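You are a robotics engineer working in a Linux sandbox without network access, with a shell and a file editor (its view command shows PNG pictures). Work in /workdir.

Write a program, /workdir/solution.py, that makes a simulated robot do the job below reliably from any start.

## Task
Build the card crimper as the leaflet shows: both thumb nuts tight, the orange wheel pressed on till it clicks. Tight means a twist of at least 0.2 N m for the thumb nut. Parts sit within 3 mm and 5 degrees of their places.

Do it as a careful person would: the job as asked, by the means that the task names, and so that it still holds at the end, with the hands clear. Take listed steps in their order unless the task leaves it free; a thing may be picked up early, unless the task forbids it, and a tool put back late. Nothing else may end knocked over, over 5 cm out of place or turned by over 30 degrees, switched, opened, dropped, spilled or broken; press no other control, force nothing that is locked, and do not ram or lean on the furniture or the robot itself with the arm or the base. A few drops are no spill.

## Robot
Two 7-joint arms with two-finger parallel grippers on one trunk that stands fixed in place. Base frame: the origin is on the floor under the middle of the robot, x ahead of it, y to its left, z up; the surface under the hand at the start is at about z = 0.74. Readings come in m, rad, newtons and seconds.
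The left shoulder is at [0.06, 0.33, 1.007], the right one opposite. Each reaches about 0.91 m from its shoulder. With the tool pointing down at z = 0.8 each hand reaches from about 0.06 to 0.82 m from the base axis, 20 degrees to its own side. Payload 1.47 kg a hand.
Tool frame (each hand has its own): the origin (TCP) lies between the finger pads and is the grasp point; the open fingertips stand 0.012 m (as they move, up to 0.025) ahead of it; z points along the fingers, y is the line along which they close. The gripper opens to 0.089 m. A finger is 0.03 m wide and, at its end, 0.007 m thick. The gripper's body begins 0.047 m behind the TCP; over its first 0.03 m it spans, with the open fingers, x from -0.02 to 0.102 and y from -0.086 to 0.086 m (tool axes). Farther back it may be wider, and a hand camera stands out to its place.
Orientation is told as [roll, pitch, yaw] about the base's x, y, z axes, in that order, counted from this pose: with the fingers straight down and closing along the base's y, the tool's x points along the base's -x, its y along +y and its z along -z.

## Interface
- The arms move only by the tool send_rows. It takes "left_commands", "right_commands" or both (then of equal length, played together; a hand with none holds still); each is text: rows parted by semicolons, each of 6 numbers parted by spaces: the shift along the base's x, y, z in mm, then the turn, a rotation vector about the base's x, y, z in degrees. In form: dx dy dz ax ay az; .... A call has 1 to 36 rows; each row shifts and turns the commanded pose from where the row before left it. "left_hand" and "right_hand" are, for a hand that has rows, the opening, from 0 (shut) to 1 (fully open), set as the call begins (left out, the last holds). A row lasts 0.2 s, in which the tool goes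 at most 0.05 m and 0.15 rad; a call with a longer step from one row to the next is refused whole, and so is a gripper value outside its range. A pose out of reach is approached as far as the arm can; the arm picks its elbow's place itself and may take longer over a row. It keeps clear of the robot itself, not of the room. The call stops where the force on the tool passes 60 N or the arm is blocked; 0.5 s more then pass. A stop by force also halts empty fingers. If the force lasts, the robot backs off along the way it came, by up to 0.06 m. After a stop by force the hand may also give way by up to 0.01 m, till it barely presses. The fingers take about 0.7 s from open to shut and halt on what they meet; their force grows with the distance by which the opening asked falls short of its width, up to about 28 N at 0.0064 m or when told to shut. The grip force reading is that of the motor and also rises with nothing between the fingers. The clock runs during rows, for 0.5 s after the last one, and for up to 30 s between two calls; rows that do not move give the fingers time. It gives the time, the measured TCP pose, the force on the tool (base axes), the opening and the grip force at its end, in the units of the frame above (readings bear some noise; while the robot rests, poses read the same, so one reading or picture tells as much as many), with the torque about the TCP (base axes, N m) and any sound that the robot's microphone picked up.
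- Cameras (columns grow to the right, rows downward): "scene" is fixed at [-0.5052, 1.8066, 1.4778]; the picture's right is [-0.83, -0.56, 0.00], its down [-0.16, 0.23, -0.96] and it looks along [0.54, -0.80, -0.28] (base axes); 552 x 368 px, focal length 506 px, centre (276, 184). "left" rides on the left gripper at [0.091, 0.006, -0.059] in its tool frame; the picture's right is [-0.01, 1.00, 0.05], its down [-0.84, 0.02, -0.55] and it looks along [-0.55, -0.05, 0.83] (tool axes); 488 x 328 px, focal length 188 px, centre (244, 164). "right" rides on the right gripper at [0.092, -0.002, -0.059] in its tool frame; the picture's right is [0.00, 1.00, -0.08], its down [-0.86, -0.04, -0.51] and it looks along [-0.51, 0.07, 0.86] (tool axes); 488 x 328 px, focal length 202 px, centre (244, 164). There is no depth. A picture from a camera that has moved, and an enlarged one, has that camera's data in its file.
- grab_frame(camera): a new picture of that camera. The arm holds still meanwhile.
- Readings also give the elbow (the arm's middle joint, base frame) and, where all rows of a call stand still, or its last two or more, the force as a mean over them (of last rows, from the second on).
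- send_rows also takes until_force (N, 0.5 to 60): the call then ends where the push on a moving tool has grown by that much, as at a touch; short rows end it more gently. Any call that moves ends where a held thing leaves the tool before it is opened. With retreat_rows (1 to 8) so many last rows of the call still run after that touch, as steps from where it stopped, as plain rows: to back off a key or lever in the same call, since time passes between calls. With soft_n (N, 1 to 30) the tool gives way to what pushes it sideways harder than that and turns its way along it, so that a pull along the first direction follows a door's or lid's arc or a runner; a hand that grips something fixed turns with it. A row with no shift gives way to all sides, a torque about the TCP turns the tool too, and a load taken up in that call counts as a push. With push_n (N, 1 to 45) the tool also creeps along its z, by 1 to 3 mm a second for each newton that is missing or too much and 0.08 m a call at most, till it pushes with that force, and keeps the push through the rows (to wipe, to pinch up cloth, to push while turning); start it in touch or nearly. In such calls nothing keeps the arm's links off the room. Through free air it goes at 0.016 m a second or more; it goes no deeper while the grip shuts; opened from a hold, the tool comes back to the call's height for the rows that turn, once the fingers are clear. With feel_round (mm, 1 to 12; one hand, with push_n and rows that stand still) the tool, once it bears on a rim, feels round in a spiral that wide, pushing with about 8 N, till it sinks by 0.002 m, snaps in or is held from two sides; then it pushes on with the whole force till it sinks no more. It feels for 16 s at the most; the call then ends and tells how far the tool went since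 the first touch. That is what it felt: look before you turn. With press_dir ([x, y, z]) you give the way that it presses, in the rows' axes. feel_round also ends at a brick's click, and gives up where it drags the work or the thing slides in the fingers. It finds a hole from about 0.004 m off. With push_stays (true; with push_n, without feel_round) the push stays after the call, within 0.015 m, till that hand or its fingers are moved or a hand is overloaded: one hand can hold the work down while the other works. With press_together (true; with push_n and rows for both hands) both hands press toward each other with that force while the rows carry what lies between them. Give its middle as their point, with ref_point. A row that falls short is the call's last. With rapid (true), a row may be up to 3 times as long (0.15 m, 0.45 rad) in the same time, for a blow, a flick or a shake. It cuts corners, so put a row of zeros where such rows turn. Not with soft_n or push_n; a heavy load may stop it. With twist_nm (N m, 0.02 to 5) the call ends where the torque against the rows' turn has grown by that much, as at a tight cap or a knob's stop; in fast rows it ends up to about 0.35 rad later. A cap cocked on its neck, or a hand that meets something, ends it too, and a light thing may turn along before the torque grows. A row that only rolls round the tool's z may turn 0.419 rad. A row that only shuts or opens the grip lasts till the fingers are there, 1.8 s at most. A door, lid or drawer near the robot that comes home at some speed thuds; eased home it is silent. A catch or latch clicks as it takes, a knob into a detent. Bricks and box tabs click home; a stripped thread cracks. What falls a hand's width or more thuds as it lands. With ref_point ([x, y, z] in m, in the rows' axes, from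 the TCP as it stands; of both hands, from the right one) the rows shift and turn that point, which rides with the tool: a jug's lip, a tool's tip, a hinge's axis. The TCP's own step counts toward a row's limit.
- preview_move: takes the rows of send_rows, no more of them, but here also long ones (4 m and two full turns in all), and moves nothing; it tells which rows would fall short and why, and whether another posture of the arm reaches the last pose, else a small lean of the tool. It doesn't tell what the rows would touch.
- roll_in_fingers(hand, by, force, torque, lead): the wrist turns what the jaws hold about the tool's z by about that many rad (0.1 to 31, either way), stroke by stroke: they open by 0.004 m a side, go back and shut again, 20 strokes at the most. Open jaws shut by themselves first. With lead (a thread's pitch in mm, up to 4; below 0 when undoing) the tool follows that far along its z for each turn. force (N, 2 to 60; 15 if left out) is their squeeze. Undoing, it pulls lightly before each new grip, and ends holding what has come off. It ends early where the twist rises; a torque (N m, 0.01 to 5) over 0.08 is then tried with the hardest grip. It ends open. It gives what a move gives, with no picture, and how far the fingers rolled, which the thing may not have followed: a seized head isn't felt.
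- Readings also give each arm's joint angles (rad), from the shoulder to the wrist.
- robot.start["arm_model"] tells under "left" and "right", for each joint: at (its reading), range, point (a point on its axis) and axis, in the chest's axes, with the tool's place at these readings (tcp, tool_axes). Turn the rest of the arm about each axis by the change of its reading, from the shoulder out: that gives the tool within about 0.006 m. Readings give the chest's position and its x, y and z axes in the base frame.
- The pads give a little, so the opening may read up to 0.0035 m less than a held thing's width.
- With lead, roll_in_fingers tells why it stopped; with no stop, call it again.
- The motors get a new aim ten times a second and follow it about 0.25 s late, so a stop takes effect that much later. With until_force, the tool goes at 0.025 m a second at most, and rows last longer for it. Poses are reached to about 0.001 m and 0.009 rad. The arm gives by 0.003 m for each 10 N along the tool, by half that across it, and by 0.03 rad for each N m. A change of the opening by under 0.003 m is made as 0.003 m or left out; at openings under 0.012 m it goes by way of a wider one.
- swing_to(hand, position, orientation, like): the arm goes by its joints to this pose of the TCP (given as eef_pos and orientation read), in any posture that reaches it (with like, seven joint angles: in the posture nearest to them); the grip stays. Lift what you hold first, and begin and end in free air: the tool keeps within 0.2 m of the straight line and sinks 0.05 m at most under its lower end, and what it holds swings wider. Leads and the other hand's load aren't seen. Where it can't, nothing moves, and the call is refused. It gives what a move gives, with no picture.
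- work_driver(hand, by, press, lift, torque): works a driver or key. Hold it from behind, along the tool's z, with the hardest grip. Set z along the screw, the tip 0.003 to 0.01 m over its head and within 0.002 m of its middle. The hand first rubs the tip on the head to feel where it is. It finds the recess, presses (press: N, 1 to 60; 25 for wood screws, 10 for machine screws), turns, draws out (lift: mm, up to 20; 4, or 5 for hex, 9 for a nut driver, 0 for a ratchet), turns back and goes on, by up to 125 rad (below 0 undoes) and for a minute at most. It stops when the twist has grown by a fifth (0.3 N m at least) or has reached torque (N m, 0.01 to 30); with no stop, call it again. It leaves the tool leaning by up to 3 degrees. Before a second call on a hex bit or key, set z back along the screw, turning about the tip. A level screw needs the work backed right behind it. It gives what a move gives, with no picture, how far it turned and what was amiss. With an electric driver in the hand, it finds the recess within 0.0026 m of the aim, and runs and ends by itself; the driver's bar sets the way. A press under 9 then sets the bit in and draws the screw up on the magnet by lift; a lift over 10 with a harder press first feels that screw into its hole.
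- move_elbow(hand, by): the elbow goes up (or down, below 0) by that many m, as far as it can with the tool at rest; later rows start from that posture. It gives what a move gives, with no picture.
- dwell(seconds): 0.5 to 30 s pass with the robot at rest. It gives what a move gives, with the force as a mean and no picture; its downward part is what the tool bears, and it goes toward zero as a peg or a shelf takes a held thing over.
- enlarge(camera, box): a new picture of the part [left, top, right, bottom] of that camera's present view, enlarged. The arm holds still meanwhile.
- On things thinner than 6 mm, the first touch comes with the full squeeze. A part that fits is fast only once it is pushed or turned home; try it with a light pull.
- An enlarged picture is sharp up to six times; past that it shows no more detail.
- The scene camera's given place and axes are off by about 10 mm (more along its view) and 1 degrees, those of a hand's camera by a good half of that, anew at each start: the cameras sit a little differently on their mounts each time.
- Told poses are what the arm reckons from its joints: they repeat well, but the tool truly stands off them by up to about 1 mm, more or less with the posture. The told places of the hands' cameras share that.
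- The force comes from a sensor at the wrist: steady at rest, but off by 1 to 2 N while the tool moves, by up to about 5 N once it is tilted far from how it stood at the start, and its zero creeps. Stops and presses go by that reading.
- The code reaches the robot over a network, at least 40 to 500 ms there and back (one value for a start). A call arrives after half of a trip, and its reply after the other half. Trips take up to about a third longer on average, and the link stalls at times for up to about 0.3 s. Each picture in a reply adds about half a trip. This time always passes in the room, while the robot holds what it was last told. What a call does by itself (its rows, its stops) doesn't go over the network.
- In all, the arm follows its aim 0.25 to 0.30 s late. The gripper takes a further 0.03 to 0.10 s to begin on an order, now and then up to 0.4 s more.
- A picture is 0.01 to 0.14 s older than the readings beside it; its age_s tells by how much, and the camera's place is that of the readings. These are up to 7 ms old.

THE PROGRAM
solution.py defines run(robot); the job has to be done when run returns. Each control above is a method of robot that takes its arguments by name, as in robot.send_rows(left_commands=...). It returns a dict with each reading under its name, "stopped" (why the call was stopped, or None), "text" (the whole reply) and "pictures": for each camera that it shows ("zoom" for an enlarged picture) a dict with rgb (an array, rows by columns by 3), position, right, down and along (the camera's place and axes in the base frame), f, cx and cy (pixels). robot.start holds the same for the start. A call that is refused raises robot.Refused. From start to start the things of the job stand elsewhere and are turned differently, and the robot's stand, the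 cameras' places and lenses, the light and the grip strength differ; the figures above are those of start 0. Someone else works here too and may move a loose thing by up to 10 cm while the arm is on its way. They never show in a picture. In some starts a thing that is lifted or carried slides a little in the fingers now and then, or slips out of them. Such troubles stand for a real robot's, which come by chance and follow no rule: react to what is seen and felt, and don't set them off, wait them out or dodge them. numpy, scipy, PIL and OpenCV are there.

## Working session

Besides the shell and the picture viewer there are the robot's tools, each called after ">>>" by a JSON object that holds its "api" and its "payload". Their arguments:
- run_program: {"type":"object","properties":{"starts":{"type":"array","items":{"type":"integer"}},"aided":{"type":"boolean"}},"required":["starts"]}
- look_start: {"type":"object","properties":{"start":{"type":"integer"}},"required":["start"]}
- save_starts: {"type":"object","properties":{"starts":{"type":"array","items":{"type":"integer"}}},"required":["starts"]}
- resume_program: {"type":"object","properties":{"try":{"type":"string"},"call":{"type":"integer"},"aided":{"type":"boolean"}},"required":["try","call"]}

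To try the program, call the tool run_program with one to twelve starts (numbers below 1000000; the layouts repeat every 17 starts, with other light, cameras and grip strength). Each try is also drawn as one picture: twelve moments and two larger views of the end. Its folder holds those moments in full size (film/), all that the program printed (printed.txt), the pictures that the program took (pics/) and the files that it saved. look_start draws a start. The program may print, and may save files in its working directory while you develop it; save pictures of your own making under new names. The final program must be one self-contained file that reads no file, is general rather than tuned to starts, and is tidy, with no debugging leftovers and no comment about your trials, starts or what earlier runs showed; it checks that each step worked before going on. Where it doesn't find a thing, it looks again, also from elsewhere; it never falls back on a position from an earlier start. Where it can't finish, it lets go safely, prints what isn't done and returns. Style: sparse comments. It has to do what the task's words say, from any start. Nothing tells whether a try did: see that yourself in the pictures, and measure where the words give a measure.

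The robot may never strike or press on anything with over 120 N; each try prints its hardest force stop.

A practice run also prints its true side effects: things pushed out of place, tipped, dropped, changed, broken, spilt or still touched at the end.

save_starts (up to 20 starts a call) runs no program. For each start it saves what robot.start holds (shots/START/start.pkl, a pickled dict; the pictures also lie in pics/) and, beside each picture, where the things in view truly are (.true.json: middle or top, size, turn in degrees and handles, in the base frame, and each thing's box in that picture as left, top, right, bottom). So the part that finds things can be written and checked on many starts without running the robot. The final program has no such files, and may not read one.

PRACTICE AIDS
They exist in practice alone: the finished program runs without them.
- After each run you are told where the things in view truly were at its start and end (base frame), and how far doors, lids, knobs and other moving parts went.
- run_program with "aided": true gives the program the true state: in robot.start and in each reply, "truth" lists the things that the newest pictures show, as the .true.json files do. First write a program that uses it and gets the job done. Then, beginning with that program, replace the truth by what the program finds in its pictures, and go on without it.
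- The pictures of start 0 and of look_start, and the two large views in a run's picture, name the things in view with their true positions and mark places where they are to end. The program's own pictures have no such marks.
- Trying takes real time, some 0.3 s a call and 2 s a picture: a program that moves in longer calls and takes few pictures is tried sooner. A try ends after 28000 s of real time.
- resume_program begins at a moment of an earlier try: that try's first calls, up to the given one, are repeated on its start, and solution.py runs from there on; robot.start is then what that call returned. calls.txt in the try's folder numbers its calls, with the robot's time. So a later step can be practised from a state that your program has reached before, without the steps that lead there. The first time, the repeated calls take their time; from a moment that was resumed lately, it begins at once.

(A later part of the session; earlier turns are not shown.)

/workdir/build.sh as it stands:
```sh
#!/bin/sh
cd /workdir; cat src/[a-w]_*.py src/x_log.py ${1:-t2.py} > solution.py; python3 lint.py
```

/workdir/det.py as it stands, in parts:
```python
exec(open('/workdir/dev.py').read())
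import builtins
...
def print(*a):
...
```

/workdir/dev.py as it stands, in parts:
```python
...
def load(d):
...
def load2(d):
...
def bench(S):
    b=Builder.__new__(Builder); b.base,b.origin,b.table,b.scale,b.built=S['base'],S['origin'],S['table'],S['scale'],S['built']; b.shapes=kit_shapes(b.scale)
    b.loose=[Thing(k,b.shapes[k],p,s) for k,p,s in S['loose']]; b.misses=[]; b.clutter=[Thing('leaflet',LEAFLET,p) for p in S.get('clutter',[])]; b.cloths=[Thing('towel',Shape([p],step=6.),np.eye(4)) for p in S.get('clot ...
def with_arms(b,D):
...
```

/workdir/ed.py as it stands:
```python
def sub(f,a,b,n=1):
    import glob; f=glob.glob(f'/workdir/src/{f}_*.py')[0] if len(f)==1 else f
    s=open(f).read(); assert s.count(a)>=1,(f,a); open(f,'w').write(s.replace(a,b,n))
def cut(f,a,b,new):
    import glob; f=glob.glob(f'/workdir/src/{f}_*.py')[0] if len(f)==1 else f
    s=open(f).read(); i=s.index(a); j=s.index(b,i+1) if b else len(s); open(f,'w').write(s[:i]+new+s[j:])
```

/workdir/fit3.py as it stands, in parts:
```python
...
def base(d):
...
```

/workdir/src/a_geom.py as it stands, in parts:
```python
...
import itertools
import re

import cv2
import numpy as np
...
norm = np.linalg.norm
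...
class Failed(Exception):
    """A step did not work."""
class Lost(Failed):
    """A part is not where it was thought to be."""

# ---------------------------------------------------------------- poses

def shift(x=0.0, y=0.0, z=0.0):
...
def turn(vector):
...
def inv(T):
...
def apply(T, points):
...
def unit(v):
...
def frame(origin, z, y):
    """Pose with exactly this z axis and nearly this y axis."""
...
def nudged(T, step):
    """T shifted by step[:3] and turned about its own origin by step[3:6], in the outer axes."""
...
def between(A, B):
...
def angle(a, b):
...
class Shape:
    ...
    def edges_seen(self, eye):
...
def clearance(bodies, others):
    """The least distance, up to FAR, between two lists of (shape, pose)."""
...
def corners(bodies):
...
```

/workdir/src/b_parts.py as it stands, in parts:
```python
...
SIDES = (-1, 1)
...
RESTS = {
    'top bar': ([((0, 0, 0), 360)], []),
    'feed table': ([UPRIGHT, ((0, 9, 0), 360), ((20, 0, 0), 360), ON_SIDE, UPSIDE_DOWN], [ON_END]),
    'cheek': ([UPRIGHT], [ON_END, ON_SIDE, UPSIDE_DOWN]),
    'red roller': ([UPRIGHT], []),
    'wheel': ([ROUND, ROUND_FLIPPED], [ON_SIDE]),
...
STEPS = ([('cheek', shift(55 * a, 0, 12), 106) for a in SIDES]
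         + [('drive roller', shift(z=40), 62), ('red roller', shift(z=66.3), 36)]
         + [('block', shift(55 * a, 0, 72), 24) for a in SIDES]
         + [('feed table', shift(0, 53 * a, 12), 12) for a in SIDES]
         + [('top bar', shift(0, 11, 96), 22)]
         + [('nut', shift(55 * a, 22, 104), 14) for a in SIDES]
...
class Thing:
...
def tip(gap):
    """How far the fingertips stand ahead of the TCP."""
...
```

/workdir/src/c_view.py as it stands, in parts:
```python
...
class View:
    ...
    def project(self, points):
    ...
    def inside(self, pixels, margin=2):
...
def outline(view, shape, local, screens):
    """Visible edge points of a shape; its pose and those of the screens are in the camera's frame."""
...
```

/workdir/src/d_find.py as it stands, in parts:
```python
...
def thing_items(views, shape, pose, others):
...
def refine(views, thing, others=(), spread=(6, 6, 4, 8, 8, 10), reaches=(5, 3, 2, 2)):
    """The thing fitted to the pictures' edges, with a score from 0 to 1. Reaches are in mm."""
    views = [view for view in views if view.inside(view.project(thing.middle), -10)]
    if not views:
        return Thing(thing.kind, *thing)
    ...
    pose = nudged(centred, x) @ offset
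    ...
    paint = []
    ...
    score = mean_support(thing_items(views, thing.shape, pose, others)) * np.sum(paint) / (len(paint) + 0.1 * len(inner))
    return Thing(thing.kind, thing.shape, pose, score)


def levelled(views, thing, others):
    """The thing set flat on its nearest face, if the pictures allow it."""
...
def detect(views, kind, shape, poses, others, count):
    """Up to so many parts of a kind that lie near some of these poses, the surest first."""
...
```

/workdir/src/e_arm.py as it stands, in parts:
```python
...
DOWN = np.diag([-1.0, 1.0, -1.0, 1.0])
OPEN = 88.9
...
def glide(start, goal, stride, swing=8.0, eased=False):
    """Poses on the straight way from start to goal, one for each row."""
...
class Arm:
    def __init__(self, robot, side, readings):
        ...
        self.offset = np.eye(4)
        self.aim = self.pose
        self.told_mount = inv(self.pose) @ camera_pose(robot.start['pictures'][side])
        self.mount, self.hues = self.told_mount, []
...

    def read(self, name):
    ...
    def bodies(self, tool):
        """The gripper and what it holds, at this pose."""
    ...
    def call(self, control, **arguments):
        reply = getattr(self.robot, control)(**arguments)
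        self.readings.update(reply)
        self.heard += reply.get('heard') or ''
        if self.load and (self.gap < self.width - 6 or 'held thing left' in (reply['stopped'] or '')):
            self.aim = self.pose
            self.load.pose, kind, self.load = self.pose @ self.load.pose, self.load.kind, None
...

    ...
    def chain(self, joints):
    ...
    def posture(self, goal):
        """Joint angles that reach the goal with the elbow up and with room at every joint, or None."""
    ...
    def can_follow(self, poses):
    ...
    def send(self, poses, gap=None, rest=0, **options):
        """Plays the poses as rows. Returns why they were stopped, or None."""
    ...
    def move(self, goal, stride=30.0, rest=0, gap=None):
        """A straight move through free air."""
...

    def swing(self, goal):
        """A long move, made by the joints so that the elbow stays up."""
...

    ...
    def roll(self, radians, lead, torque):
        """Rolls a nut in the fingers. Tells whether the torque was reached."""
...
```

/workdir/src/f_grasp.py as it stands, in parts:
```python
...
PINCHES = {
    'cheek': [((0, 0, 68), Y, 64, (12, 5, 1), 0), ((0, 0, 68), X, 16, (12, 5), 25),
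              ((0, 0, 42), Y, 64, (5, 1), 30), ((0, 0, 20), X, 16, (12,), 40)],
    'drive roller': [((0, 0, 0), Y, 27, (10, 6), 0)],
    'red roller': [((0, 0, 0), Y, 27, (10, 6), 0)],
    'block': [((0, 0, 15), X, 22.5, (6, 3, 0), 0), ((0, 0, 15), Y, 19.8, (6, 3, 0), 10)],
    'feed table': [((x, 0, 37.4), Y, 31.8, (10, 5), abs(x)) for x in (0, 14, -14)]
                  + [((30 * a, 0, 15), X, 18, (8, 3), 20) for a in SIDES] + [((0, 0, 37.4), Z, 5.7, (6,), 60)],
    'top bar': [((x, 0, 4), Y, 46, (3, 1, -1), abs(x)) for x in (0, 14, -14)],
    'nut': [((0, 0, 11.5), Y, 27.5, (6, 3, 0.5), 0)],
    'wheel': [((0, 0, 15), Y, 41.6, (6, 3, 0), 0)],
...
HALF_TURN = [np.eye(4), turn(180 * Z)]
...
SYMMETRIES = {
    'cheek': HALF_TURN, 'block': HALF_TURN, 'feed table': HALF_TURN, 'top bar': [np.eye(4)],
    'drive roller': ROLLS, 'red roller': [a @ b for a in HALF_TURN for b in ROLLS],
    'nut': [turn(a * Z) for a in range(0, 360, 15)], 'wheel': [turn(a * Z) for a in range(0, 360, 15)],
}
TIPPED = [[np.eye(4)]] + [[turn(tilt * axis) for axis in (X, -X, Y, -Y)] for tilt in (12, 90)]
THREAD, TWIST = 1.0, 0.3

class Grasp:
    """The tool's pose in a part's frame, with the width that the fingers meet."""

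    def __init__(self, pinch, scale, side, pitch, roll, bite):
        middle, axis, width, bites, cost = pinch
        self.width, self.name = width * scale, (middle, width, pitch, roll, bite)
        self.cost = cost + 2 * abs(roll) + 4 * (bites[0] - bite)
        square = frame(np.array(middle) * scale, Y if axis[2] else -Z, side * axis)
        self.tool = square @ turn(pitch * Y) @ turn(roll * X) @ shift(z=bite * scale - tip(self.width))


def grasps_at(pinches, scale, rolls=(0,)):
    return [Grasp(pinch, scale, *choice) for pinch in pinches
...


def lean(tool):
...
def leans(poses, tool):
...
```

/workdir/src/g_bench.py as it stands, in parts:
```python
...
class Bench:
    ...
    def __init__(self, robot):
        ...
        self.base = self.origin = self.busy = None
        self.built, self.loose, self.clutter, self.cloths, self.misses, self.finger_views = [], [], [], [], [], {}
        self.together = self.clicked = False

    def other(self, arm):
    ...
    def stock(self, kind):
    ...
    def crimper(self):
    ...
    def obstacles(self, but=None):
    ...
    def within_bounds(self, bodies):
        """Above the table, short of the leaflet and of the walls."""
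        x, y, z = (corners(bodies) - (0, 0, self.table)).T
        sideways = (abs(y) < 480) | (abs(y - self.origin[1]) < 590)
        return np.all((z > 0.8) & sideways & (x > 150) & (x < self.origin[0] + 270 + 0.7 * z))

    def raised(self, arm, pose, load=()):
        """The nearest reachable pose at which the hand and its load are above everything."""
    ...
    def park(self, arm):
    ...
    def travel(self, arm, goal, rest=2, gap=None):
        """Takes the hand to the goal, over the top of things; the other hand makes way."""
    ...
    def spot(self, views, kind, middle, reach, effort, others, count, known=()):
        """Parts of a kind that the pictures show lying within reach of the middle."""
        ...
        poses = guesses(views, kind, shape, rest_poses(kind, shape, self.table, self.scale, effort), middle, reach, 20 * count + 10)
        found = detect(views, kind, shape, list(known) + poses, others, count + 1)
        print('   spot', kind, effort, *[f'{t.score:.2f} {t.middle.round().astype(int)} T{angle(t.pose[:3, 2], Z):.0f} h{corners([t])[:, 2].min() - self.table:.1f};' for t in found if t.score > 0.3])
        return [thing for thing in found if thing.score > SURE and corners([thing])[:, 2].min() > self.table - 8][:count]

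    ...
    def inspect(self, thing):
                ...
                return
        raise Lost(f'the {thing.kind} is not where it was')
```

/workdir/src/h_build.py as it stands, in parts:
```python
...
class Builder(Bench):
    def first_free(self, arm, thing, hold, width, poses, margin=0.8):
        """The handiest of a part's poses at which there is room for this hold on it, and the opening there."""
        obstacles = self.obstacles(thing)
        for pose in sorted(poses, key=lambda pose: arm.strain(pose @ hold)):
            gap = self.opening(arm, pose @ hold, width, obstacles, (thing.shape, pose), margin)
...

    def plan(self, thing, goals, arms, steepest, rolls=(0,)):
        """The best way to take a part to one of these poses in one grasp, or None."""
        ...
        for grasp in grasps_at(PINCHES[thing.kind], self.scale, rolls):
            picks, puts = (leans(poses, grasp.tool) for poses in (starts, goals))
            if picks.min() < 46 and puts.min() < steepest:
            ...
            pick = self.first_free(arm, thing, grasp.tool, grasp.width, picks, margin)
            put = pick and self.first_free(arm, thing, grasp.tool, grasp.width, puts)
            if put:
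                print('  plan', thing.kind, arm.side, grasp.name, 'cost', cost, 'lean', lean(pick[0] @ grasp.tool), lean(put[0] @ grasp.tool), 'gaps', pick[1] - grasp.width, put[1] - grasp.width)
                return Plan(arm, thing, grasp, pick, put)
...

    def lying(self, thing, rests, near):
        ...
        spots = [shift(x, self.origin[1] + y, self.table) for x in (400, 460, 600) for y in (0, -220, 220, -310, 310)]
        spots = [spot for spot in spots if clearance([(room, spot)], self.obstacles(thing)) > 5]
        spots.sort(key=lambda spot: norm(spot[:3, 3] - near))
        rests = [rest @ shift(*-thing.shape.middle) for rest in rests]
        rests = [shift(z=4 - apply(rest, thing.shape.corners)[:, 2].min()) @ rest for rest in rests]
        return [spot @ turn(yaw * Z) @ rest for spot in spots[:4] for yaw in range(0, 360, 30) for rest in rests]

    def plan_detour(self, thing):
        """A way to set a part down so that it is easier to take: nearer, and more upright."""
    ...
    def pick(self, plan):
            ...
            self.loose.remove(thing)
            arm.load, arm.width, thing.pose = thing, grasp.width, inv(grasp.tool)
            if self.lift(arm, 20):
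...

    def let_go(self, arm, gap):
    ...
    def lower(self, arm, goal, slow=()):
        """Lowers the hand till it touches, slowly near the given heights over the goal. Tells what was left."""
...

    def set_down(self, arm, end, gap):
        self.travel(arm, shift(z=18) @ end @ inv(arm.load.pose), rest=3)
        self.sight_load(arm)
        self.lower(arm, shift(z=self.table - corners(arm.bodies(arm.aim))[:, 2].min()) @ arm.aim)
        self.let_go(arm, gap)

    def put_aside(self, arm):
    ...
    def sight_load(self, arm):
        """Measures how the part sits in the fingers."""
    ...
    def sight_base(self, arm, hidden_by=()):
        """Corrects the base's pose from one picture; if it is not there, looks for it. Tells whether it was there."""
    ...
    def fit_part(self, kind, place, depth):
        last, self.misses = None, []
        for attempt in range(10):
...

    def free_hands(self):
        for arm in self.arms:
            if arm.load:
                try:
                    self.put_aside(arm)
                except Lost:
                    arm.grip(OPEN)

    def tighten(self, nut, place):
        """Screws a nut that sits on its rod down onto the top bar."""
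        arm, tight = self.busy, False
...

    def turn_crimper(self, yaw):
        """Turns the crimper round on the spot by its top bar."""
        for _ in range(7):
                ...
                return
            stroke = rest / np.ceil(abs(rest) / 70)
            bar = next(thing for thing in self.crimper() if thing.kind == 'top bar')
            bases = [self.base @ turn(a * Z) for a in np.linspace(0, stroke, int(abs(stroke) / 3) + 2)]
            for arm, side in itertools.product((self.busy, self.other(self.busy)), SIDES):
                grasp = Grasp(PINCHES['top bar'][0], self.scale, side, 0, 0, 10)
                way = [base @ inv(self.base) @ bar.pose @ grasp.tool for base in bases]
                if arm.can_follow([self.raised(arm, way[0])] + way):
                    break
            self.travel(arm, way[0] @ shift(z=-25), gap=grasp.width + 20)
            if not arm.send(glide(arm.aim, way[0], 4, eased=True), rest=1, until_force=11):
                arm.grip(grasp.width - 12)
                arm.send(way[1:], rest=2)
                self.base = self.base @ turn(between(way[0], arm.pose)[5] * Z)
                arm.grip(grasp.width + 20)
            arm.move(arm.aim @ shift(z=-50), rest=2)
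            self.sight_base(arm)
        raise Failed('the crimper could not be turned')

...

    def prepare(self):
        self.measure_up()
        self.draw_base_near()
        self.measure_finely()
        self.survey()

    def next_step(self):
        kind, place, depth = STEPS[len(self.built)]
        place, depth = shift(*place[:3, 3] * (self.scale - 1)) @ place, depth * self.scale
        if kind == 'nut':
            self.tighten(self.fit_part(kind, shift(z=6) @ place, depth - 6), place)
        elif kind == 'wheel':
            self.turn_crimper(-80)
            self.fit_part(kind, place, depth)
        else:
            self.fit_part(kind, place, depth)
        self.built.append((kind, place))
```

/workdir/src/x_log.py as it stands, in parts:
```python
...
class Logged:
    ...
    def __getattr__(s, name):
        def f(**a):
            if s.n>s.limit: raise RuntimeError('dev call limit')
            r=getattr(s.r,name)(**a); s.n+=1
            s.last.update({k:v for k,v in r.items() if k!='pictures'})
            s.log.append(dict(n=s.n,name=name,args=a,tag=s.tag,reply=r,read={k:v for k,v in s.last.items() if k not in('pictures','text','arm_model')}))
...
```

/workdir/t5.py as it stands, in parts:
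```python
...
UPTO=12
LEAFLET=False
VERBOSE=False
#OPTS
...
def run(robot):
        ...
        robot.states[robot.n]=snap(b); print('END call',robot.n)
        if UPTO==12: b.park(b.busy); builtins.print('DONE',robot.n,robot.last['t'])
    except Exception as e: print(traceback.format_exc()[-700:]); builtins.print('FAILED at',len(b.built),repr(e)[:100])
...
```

```bash
cd /workdir && python3 - <<'E'
from ed import *
sub('g','"""Above the table, short of the leaflet and of the walls."""','"""Above the table, and short of the trunk and of the walls."""')
sub('g'," & (x < self.origin[0] + 270 + 0.7 * z))",")")
sub('h',"""        obstacles = self.obstacles(thing)
        for pose in sorted""","""        obstacles = self.obstacles(thing) + (self.cloths if margin > 1 else [])
        for pose in sorted""")
sub('h',"clearance([(room, spot)], self.obstacles(thing)) > 5","clearance([(room, spot)], self.obstacles(thing) + self.cloths) > 5")
cut('f','class Grasp','def grasps_at','''class Grasp:
    """The tool's pose in a part's frame as it closes, and once the part has squared up to the pads."""

    def __init__(self, pinch, scale, side, pitch, roll, bite):
        middle, axis, width, bites, cost = pinch
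        self.width, self.name = width * scale, (middle, width, pitch, roll, bite)
        self.cost = cost + 2 * abs(roll) + 4 * (bites[0] - bite)
        square = frame(np.array(middle) * scale, Y if axis[2] else -Z, side * axis) @ turn(pitch * Y)
        self.tool, self.hold = (square @ turn(a * X) @ shift(z=bite * scale - tip(self.width)) for a in (roll, 0))


''')
sub('f',"""                  + [((30 * a, 0, 15), X, 18, (8, 3), 20) for a in SIDES] + [((0, 0, 37.4), Z, 5.7, (6,), 60)],""",
"""                  + [((30 * a, 9 * b, 11), X, 18, (5, 2), 20) for a in SIDES for b in SIDES],""")
sub('f',"Y if axis[2] else -Z","-Z")
sub('h',"picks, puts = (leans(poses, grasp.tool) for poses in (starts, goals))","picks, puts = leans(starts, grasp.tool), leans(goals, grasp.hold)")
sub('h',"self.first_free(arm, thing, grasp.tool, grasp.width, puts)","self.first_free(arm, thing, grasp.hold, grasp.width, puts)")
sub('h',"lean(put[0] @ grasp.tool)","lean(put[0] @ grasp.hold)")
sub('h',"thing, grasp.width, inv(grasp.tool)","thing, grasp.width, inv(grasp.hold)")
sub('h',"rests = [shift(z=4 - apply","rests = [shift(z=6 - apply")
cut('h',"            stroke = rest / np.ceil","            self.sight_base(arm)\n        raise Failed('the crimper could","""            bar = next(thing for thing in self.crimper() if thing.kind == 'top bar')
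            play = np.degrees(np.arccos(2 * bar.shape.high[1] / np.hypot(OPEN, 30)) - np.arctan(30 / OPEN))
            stroke = rest / np.ceil(abs(rest) / 70)
            stages = [(0, play - 12), (0, play - 6)] + [(a, play) for a in np.linspace(0, stroke, int(abs(stroke) / 3) + 2)]
            for arm, twin in itertools.product((self.busy, self.other(self.busy)), HALF_TURN):
                way = [self.base @ turn(a * Z) @ inv(self.base) @ bar.pose @ turn(np.sign(rest) * b * Z) @ twin
                       @ shift(z=tip(OPEN) + 1.5) @ DOWN for a, b in stages + [(stroke, play - 7)]]
                if arm.can_follow([self.raised(arm, way[0])] + way):
                    break
            self.travel(arm, way[0] @ shift(z=-35), gap=OPEN)
            if not arm.send(glide(arm.aim, way[0], 4, eased=True), rest=1, until_force=11):
                arm.send(way[1:-1], rest=1)
                self.base = self.base @ turn(between(way[2], arm.pose)[5] * Z)
                arm.send(glide(arm.aim, way[-1], 4))
            arm.move(arm.aim @ shift(z=-50), rest=2)
""")
sub('h','"""Turns the crimper round on the spot by its top bar."""','"""Turns the crimper round on the spot, with the open fingers as a spanner on its top bar."""')
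cut('e','    def swing(','        self.aim = self.pose\n        if norm(between(self.pose, goal)) > 8','''    def swing(self, goal, splits=2):
        """A long move, made by the joints so that the elbow stays up; in two halves, if it is refused."""
        joints = self.posture(goal)
        if joints is None:
            raise Failed(f"out of the {self.side} arm's reach")
        try:
            reply = self.call('swing_to', hand=self.side, position=((goal - self.offset)[:3, 3] / 1000).tolist(),
                              orientation=Rotation.from_matrix((goal @ DOWN)[:3, :3]).as_euler('xyz').tolist(), like=joints.tolist())
        except self.robot.Refused as refusal:
            print('REFUSED', self.joints, joints, self.aim[:3, 3], goal[:3, 3])
            if not splits:
                raise Failed(f'the {self.side} arm cannot get there: {refusal}')
            half = self.chain((self.joints + joints) / 2)[0]
            half[:3, 3] = (self.aim + goal)[:3, 3] / 2 + 20 * Z
            self.swing(half, splits - 1)
            return self.swing(goal, splits - 1)
''')
sub('dev.py',"S['built']; b.shapes","S.get('built',[]); b.shapes")
E
cat > /tmp/t.py <<'E'
exec(open('/workdir/dev.py').read())
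items=[]
for r in ('024_start214','024_start213'):
    D,arms,V,S=load2(r); views=[v for v in V if v.tag=='survey'][:12]; S=D['states'][100]; b=bench(S); b.loose=[]
    views=[v for v in views if v.arm.side=='left']
    for t in b.spot(views,'top bar',b.origin+(45,255,0),240,0,b.obstacles(),2):
        it=thing_items([v for v in views if v.inside(v.project(t.middle),-10)],t.shape,t.pose,b.obstacles())
        print(t.score,[(len(outline(*i)[0]),len(t.shape.edges_seen(inv(i[2])[:3,3]))) for i in it], apply(inv(b.base),t.middle))
E
export OMP_NUM_THREADS=1 OPENBLAS_NUM_THREADS=1; python3 /tmp/t.py
```

```text
   spot top bar 0 0.76 [608 260 771] T0 h19.9; 0.72 [470  52 766] T0 h15.3; 0.39 [607 264 761] T3 h6.9;
0.7567236524793761 [(242, 242), (242, 242), (242, 242), (242, 242), (235, 242), (242, 242)] [-311.91   28.56   23.62]
0.7228970969762311 [(91, 242)] [-63.01   7.78  19.02]
   spot top bar 0 0.76 [517 162 756] T0 h19.9; 0.68 [458 -74 750] T9 h9.6; 0.52 [517 166 748] T2 h8.8;
0.7626199906366008 [(242, 242), (242, 242), (183, 189), (80, 189), (187, 189)] [-292.62  -45.38   23.65]
0.6823394692208253 [(92, 242), (97, 242)] [-54.29   3.6   17.83]
```

```bash
cd /workdir && python3 - <<'E'
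from ed import *
sub('d',"""    return Thing(thing.kind, thing.shape, pose, score)


def levelled""","""    in_frame = max(view.inside(view.project(inner)).mean() for view in views)
    return Thing(thing.kind, thing.shape, pose, score * min(1.0, in_frame / 0.75))


def levelled""")
sub('g',"""        found = detect(views, kind, shape, list(known) + poses, others, count + 1)
""","""        poses = [pose for pose in poses if sum(norm(apply(pose, shape.middle) - place) < 25 for place in self.phantoms) < 2]
        found = detect(views, kind, shape, list(known) + poses, others, count + 1)
""")
sub('g',"""                return
        raise Lost(f'the {thing.kind} is not where it was')""","""                return
        self.phantoms.append(thing.middle)
        raise Lost(f'the {thing.kind} is not where it was')""")
sub('g',"""self.built, self.loose, self.clutter, self.cloths, self.misses, self.finger_views = [], [], [], [], [], {}
""","""self.built, self.loose, self.clutter, self.cloths = [], [], [], []
        self.misses, self.phantoms, self.finger_views = [], [], {}
""")
sub('h',"last, self.misses = None, []","last, self.misses, self.phantoms = None, [], []")
sub('dev.py',"b.misses=[];","b.misses=[]; b.phantoms=[];")
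E
cat > plans.py <<'E'
# offline coverage of the planner: random rests of a kind, followed through detours
exec(open('/workdir/dev.py').read())
import builtins
def print(*a): pass
def chain_plan(b,thing,place):
    steps=[]
    for k in range(5):
        goals=[b.base@place@t for t in SYMMETRIES[thing.kind]]
        p=b.plan(thing,goals,[b.right],66) if thing.kind=='wheel' else b.plan(thing,goals,b.arms,30)
        if p: return steps+['ok']
        try: p=b.plan_detour(thing)
        except Failed: return steps+['STUCK']
        P=p.end; ax=np.vstack([P[:3,:3].T,-P[:3,:3].T]); up=ax[ax[:,2].argmax()]
        P=nudged(P@shift(*thing.shape.middle),np.r_[0,0,0,unit(np.cross(up,Z))*angle(up,Z)])@shift(*-thing.shape.middle)
        thing.pose=shift(z=b.table-apply(P,thing.shape.corners)[:,2].min())@P
        steps.append(f'{p.grasp.name[1]:.0f}/{p.grasp.name[2]}/{p.grasp.name[3]}>T{angle(p.end[:3,2],Z):.0f}')
    return steps+['LOOP']
if __name__=='__main__':
  for run in sys.argv[1].split(','):
    D=pickle.load(open(f'/workdir/runs/{run}/log.pkl','rb')); rng=np.random.default_rng(0)
    for kind in sys.argv[2].split(','):
        S=[S for S in D['states'].values() if len(S['built'])<12 and STEPS[len(S['built'])][0]==kind][-1]
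        for vec,_ in sum(RESTS[kind],[]):
            res=[];t0=time.time()
            for trial in range(int(sys.argv[3])):
                b=with_arms(bench(S),D); thing=b.stock(kind)[0]; place=STEPS[len(b.built)][1]; place=shift(*place[:3,3]*(b.scale-1))@place
                if kind=='wheel': b.base=shift(*b.base[:3,3])@turn(-80*Z)
                while True:
                    P=turn(rng.uniform(0,360)*Z)@turn(vec); thing.pose=shift(rng.uniform(330,800),b.origin[1]+rng.uniform(-380,380),b.table-apply(P,thing.shape.corners)[:,2].min())@P
                    if clearance([thing],b.obstacles(thing))>10: break
                m=thing.middle[:2].round().astype(int); c=chain_plan(b,thing,place); res.append((str(m) if c[-1]!='ok' else '')+' '.join(c))
            builtins.print(kind,vec,' | '.join(res),f'({time.time()-t0:.0f}s)',flush=True)
E
export OMP_NUM_THREADS=1 OPENBLAS_NUM_THREADS=1; timeout 560 python3 plans.py 024_start214 "feed table,cheek,top bar" 3 > /tmp/d0 2>&1 & timeout 560 python3 plans.py 024_start214 "block,nut,wheel" 3 > /tmp/d1 2>&1; wait; cat /tmp/d0 /tmp/d1
```

```text
feed table (0, 0, 0) ok | ok | ok (1s)
feed table (0, 9, 0) ok | ok | ok (1s)
feed table (20, 0, 0) ok | ok | ok (1s)
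feed table (90, 0, 0) 18/74/0>T12 ok | 18/98/0>T90 18/74/0>T12 ok | 18/74/-10>T12 ok (12s)
feed table (180, 0, 0) 18/152/0>T90 18/74/0>T12 ok | 18/152/0>T90 18/74/0>T12 ok | 18/152/0>T90 18/74/0>T12 ok (21s)
feed table (0, 90, 0) 32/62/0>T0 ok | 32/62/0>T0 ok | 32/62/0>T0 ok (3s)
cheek (0, 0, 0) ok | ok | ok (1s)
cheek (0, 90, 0) 64/74/0>T12 ok | 64/74/0>T12 ok | 64/-74/0>T12 ok (4s)
cheek (90, 0, 0) 16/62/0>T0 ok | 16/62/0>T0 ok | 16/62/0>T0 ok (2s)
cheek (180, 0, 0) 16/152/0>T90 16/62/0>T0 ok | 16/152/0>T90 16/62/0>T0 ok | 16/152/0>T90 16/62/0>T0 ok (7s)
top bar (0, 0, 0) ok | ok | [736  49]STUCK (3s)
block (0, 0, 0) ok | ok | ok (1s)
block (90, 0, 0) 22/98/0>T90 22/74/0>T12 ok | 22/74/10>T12 ok | 22/62/0>T0 ok (5s)
block (0, 90, 0) 20/90/0>T90 20/62/10>T0 ok | 20/62/0>T0 ok | 20/62/0>T0 ok (4s)
block (180, 0, 0) 22/152/0>T90 22/62/0>T0 ok | 22/152/0>T90 22/62/0>T0 ok | 22/152/0>T90 22/62/0>T0 ok (5s)
nut (0, 0, 0) ok | ok | ok (1s)
nut (180, 0, 0) [546 196]STUCK | [384 174]STUCK | [ 764 -178]STUCK (5s)
nut (90, 0, 0) 28/62/0>T0 ok | 28/62/0>T0 ok | 28/62/0>T0 ok (2s)
wheel (0, 0, 0) ok | ok | ok (1s)
wheel (180, 0, 0) 42/152/0>T90 ok | 42/152/0>T90 ok | 42/152/0>T90 ok (9s)
wheel (90, 0, 0) ok | ok | ok (5s)
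```

```bash
cd /workdir && python3 - <<'E'
from ed import *
sub('f',"for tilt in (12, 90)]","for tilt in (12, 90, 102)]")
sub('f',"27.5, (6, 3, 0.5), 0)","27.5, (6, 3, 0.5, -1.5), 0)")
sub('f',"(3, 1, -1), abs(x)) for x in (0, 14, -14)]","(3, 1, -1), abs(x)) for x in (0, 14, -14, 30, -30)]")
sub('a','''# ---------------------------------------------------------------- poses''','''class Refused(Failed):
    """The robot did not take a call."""


def persist(action, *arguments, times=3):
    for _ in range(times - 1):
        with suppress(Failed):
            return action(*arguments)
    return action(*arguments)


# ---------------------------------------------------------------- poses''')
sub('a','import re\n','import re\nfrom contextlib import suppress\n')
sub('e',"""        reply = getattr(self.robot, control)(**arguments)
""","""        try:
            reply = getattr(self.robot, control)(**arguments)
        except self.robot.Refused as refusal:
            raise Refused(f'the {self.side} arm refused {control}: {refusal}')
""")
sub('e',"""        except self.robot.Refused as refusal:
            print('REFUSED', self.joints, joints, self.aim[:3, 3], goal[:3, 3])
            if not splits:
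                raise Failed(f'the {self.side} arm cannot get there: {refusal}')
""","""        except Refused:
            print('REFUSED', self.joints, joints, self.aim[:3, 3], goal[:3, 3])
            if not splits:
                raise
""")
cut('h',"    def free_hands","    def tighten",'''    def free_hands(self):
        for arm in self.arms:
            with suppress(Failed):
                if arm.load:
                    self.put_aside(arm)
            with suppress(Failed):
                if arm.load:
                    self.lower_to_table(arm, arm.width + 10)

''')
sub('h','''    def set_down(self, arm, end, gap):
        self.travel(arm, shift(z=18) @ end @ inv(arm.load.pose), rest=3)
        self.sight_load(arm)
        self.lower(arm, shift(z=self.table - corners(arm.bodies(arm.aim))[:, 2].min()) @ arm.aim)
        self.let_go(arm, gap)
''','''    def lower_to_table(self, arm, gap):
        self.lower(arm, shift(z=self.table - corners(arm.bodies(arm.aim))[:, 2].min()) @ arm.aim)
        self.let_go(arm, gap)

    def set_down(self, arm, end, gap):
        self.travel(arm, shift(z=18) @ end @ inv(arm.load.pose), rest=3)
        self.sight_load(arm)
        self.lower_to_table(arm, gap)
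''')
cut('h',"    def prepare",None,'''    def prepare(self):
        for action in (self.measure_up, self.draw_base_near, self.measure_finely, self.survey):
            persist(action)

    def next_step(self):
        kind, place, depth = STEPS[len(self.built)]
        place, depth = shift(*place[:3, 3] * (self.scale - 1)) @ place, depth * self.scale
        if kind == 'nut':
            persist(self.tighten, self.fit_part(kind, shift(z=6) @ place, depth - 6), place)
        elif kind == 'wheel':
            persist(self.turn_crimper, -80)
            self.fit_part(kind, place, depth)
        else:
            self.fit_part(kind, place, depth)
        self.built.append((kind, place))

    def stand_back(self):
        self.free_hands()
        if self.busy:
            with suppress(Failed):
                persist(self.park, self.busy)


''')
sub('t5.py',"        if UPTO==12: b.park(b.busy); builtins.print","""        if UPTO==12 and RECHECK:
            for k,place in b.built[9:11]:
                arm=b.busy; g=Grasp(PINCHES['nut'][0], b.scale, 1, 0, 0, 5)
                tool=min((b.base@place@t@g.tool for t in SYMMETRIES['nut']),key=arm.strain)
                b.travel(arm, tool @ shift(z=-30), gap=g.width + 14); arm.send(glide(arm.aim, tool, 4, eased=True), rest=2, until_force=11)
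                print('RECHECK',arm.roll(3,THREAD,0.22)); arm.move(arm.aim @ shift(z=-40), 12, rest=2); b.sight_base(arm)
        if UPTO==12: b.stand_back(); builtins.print""")
sub('t5.py',"LEAFLET=False","LEAFLET=False\nRECHECK=False")
sub('x',"""            r=getattr(s.r,name)(**a); s.n+=1
""","""            try: r=getattr(s.r,name)(**a); s.n+=1
            except s.r.Refused as e: print('   REFUSAL',name,str(e)[:200]); raise
""")
E
grep -n "no way there" -B2 -A2 runs/024_start204/calls.txt | cut -c1-150 | head; sed -n '488,494p' runs/024_start204/calls.txt | cut -c1-260; ./mk.py RECHECK=True
```

```text
488 1035.0 s enlarge
489 1036.0 s send_rows
490 1039.1 s send_rows
491 1041.0 s send_rows
492 1042.5 s send_rows
493 1044.8 s send_rows
494 1048.8 s swing_to
```

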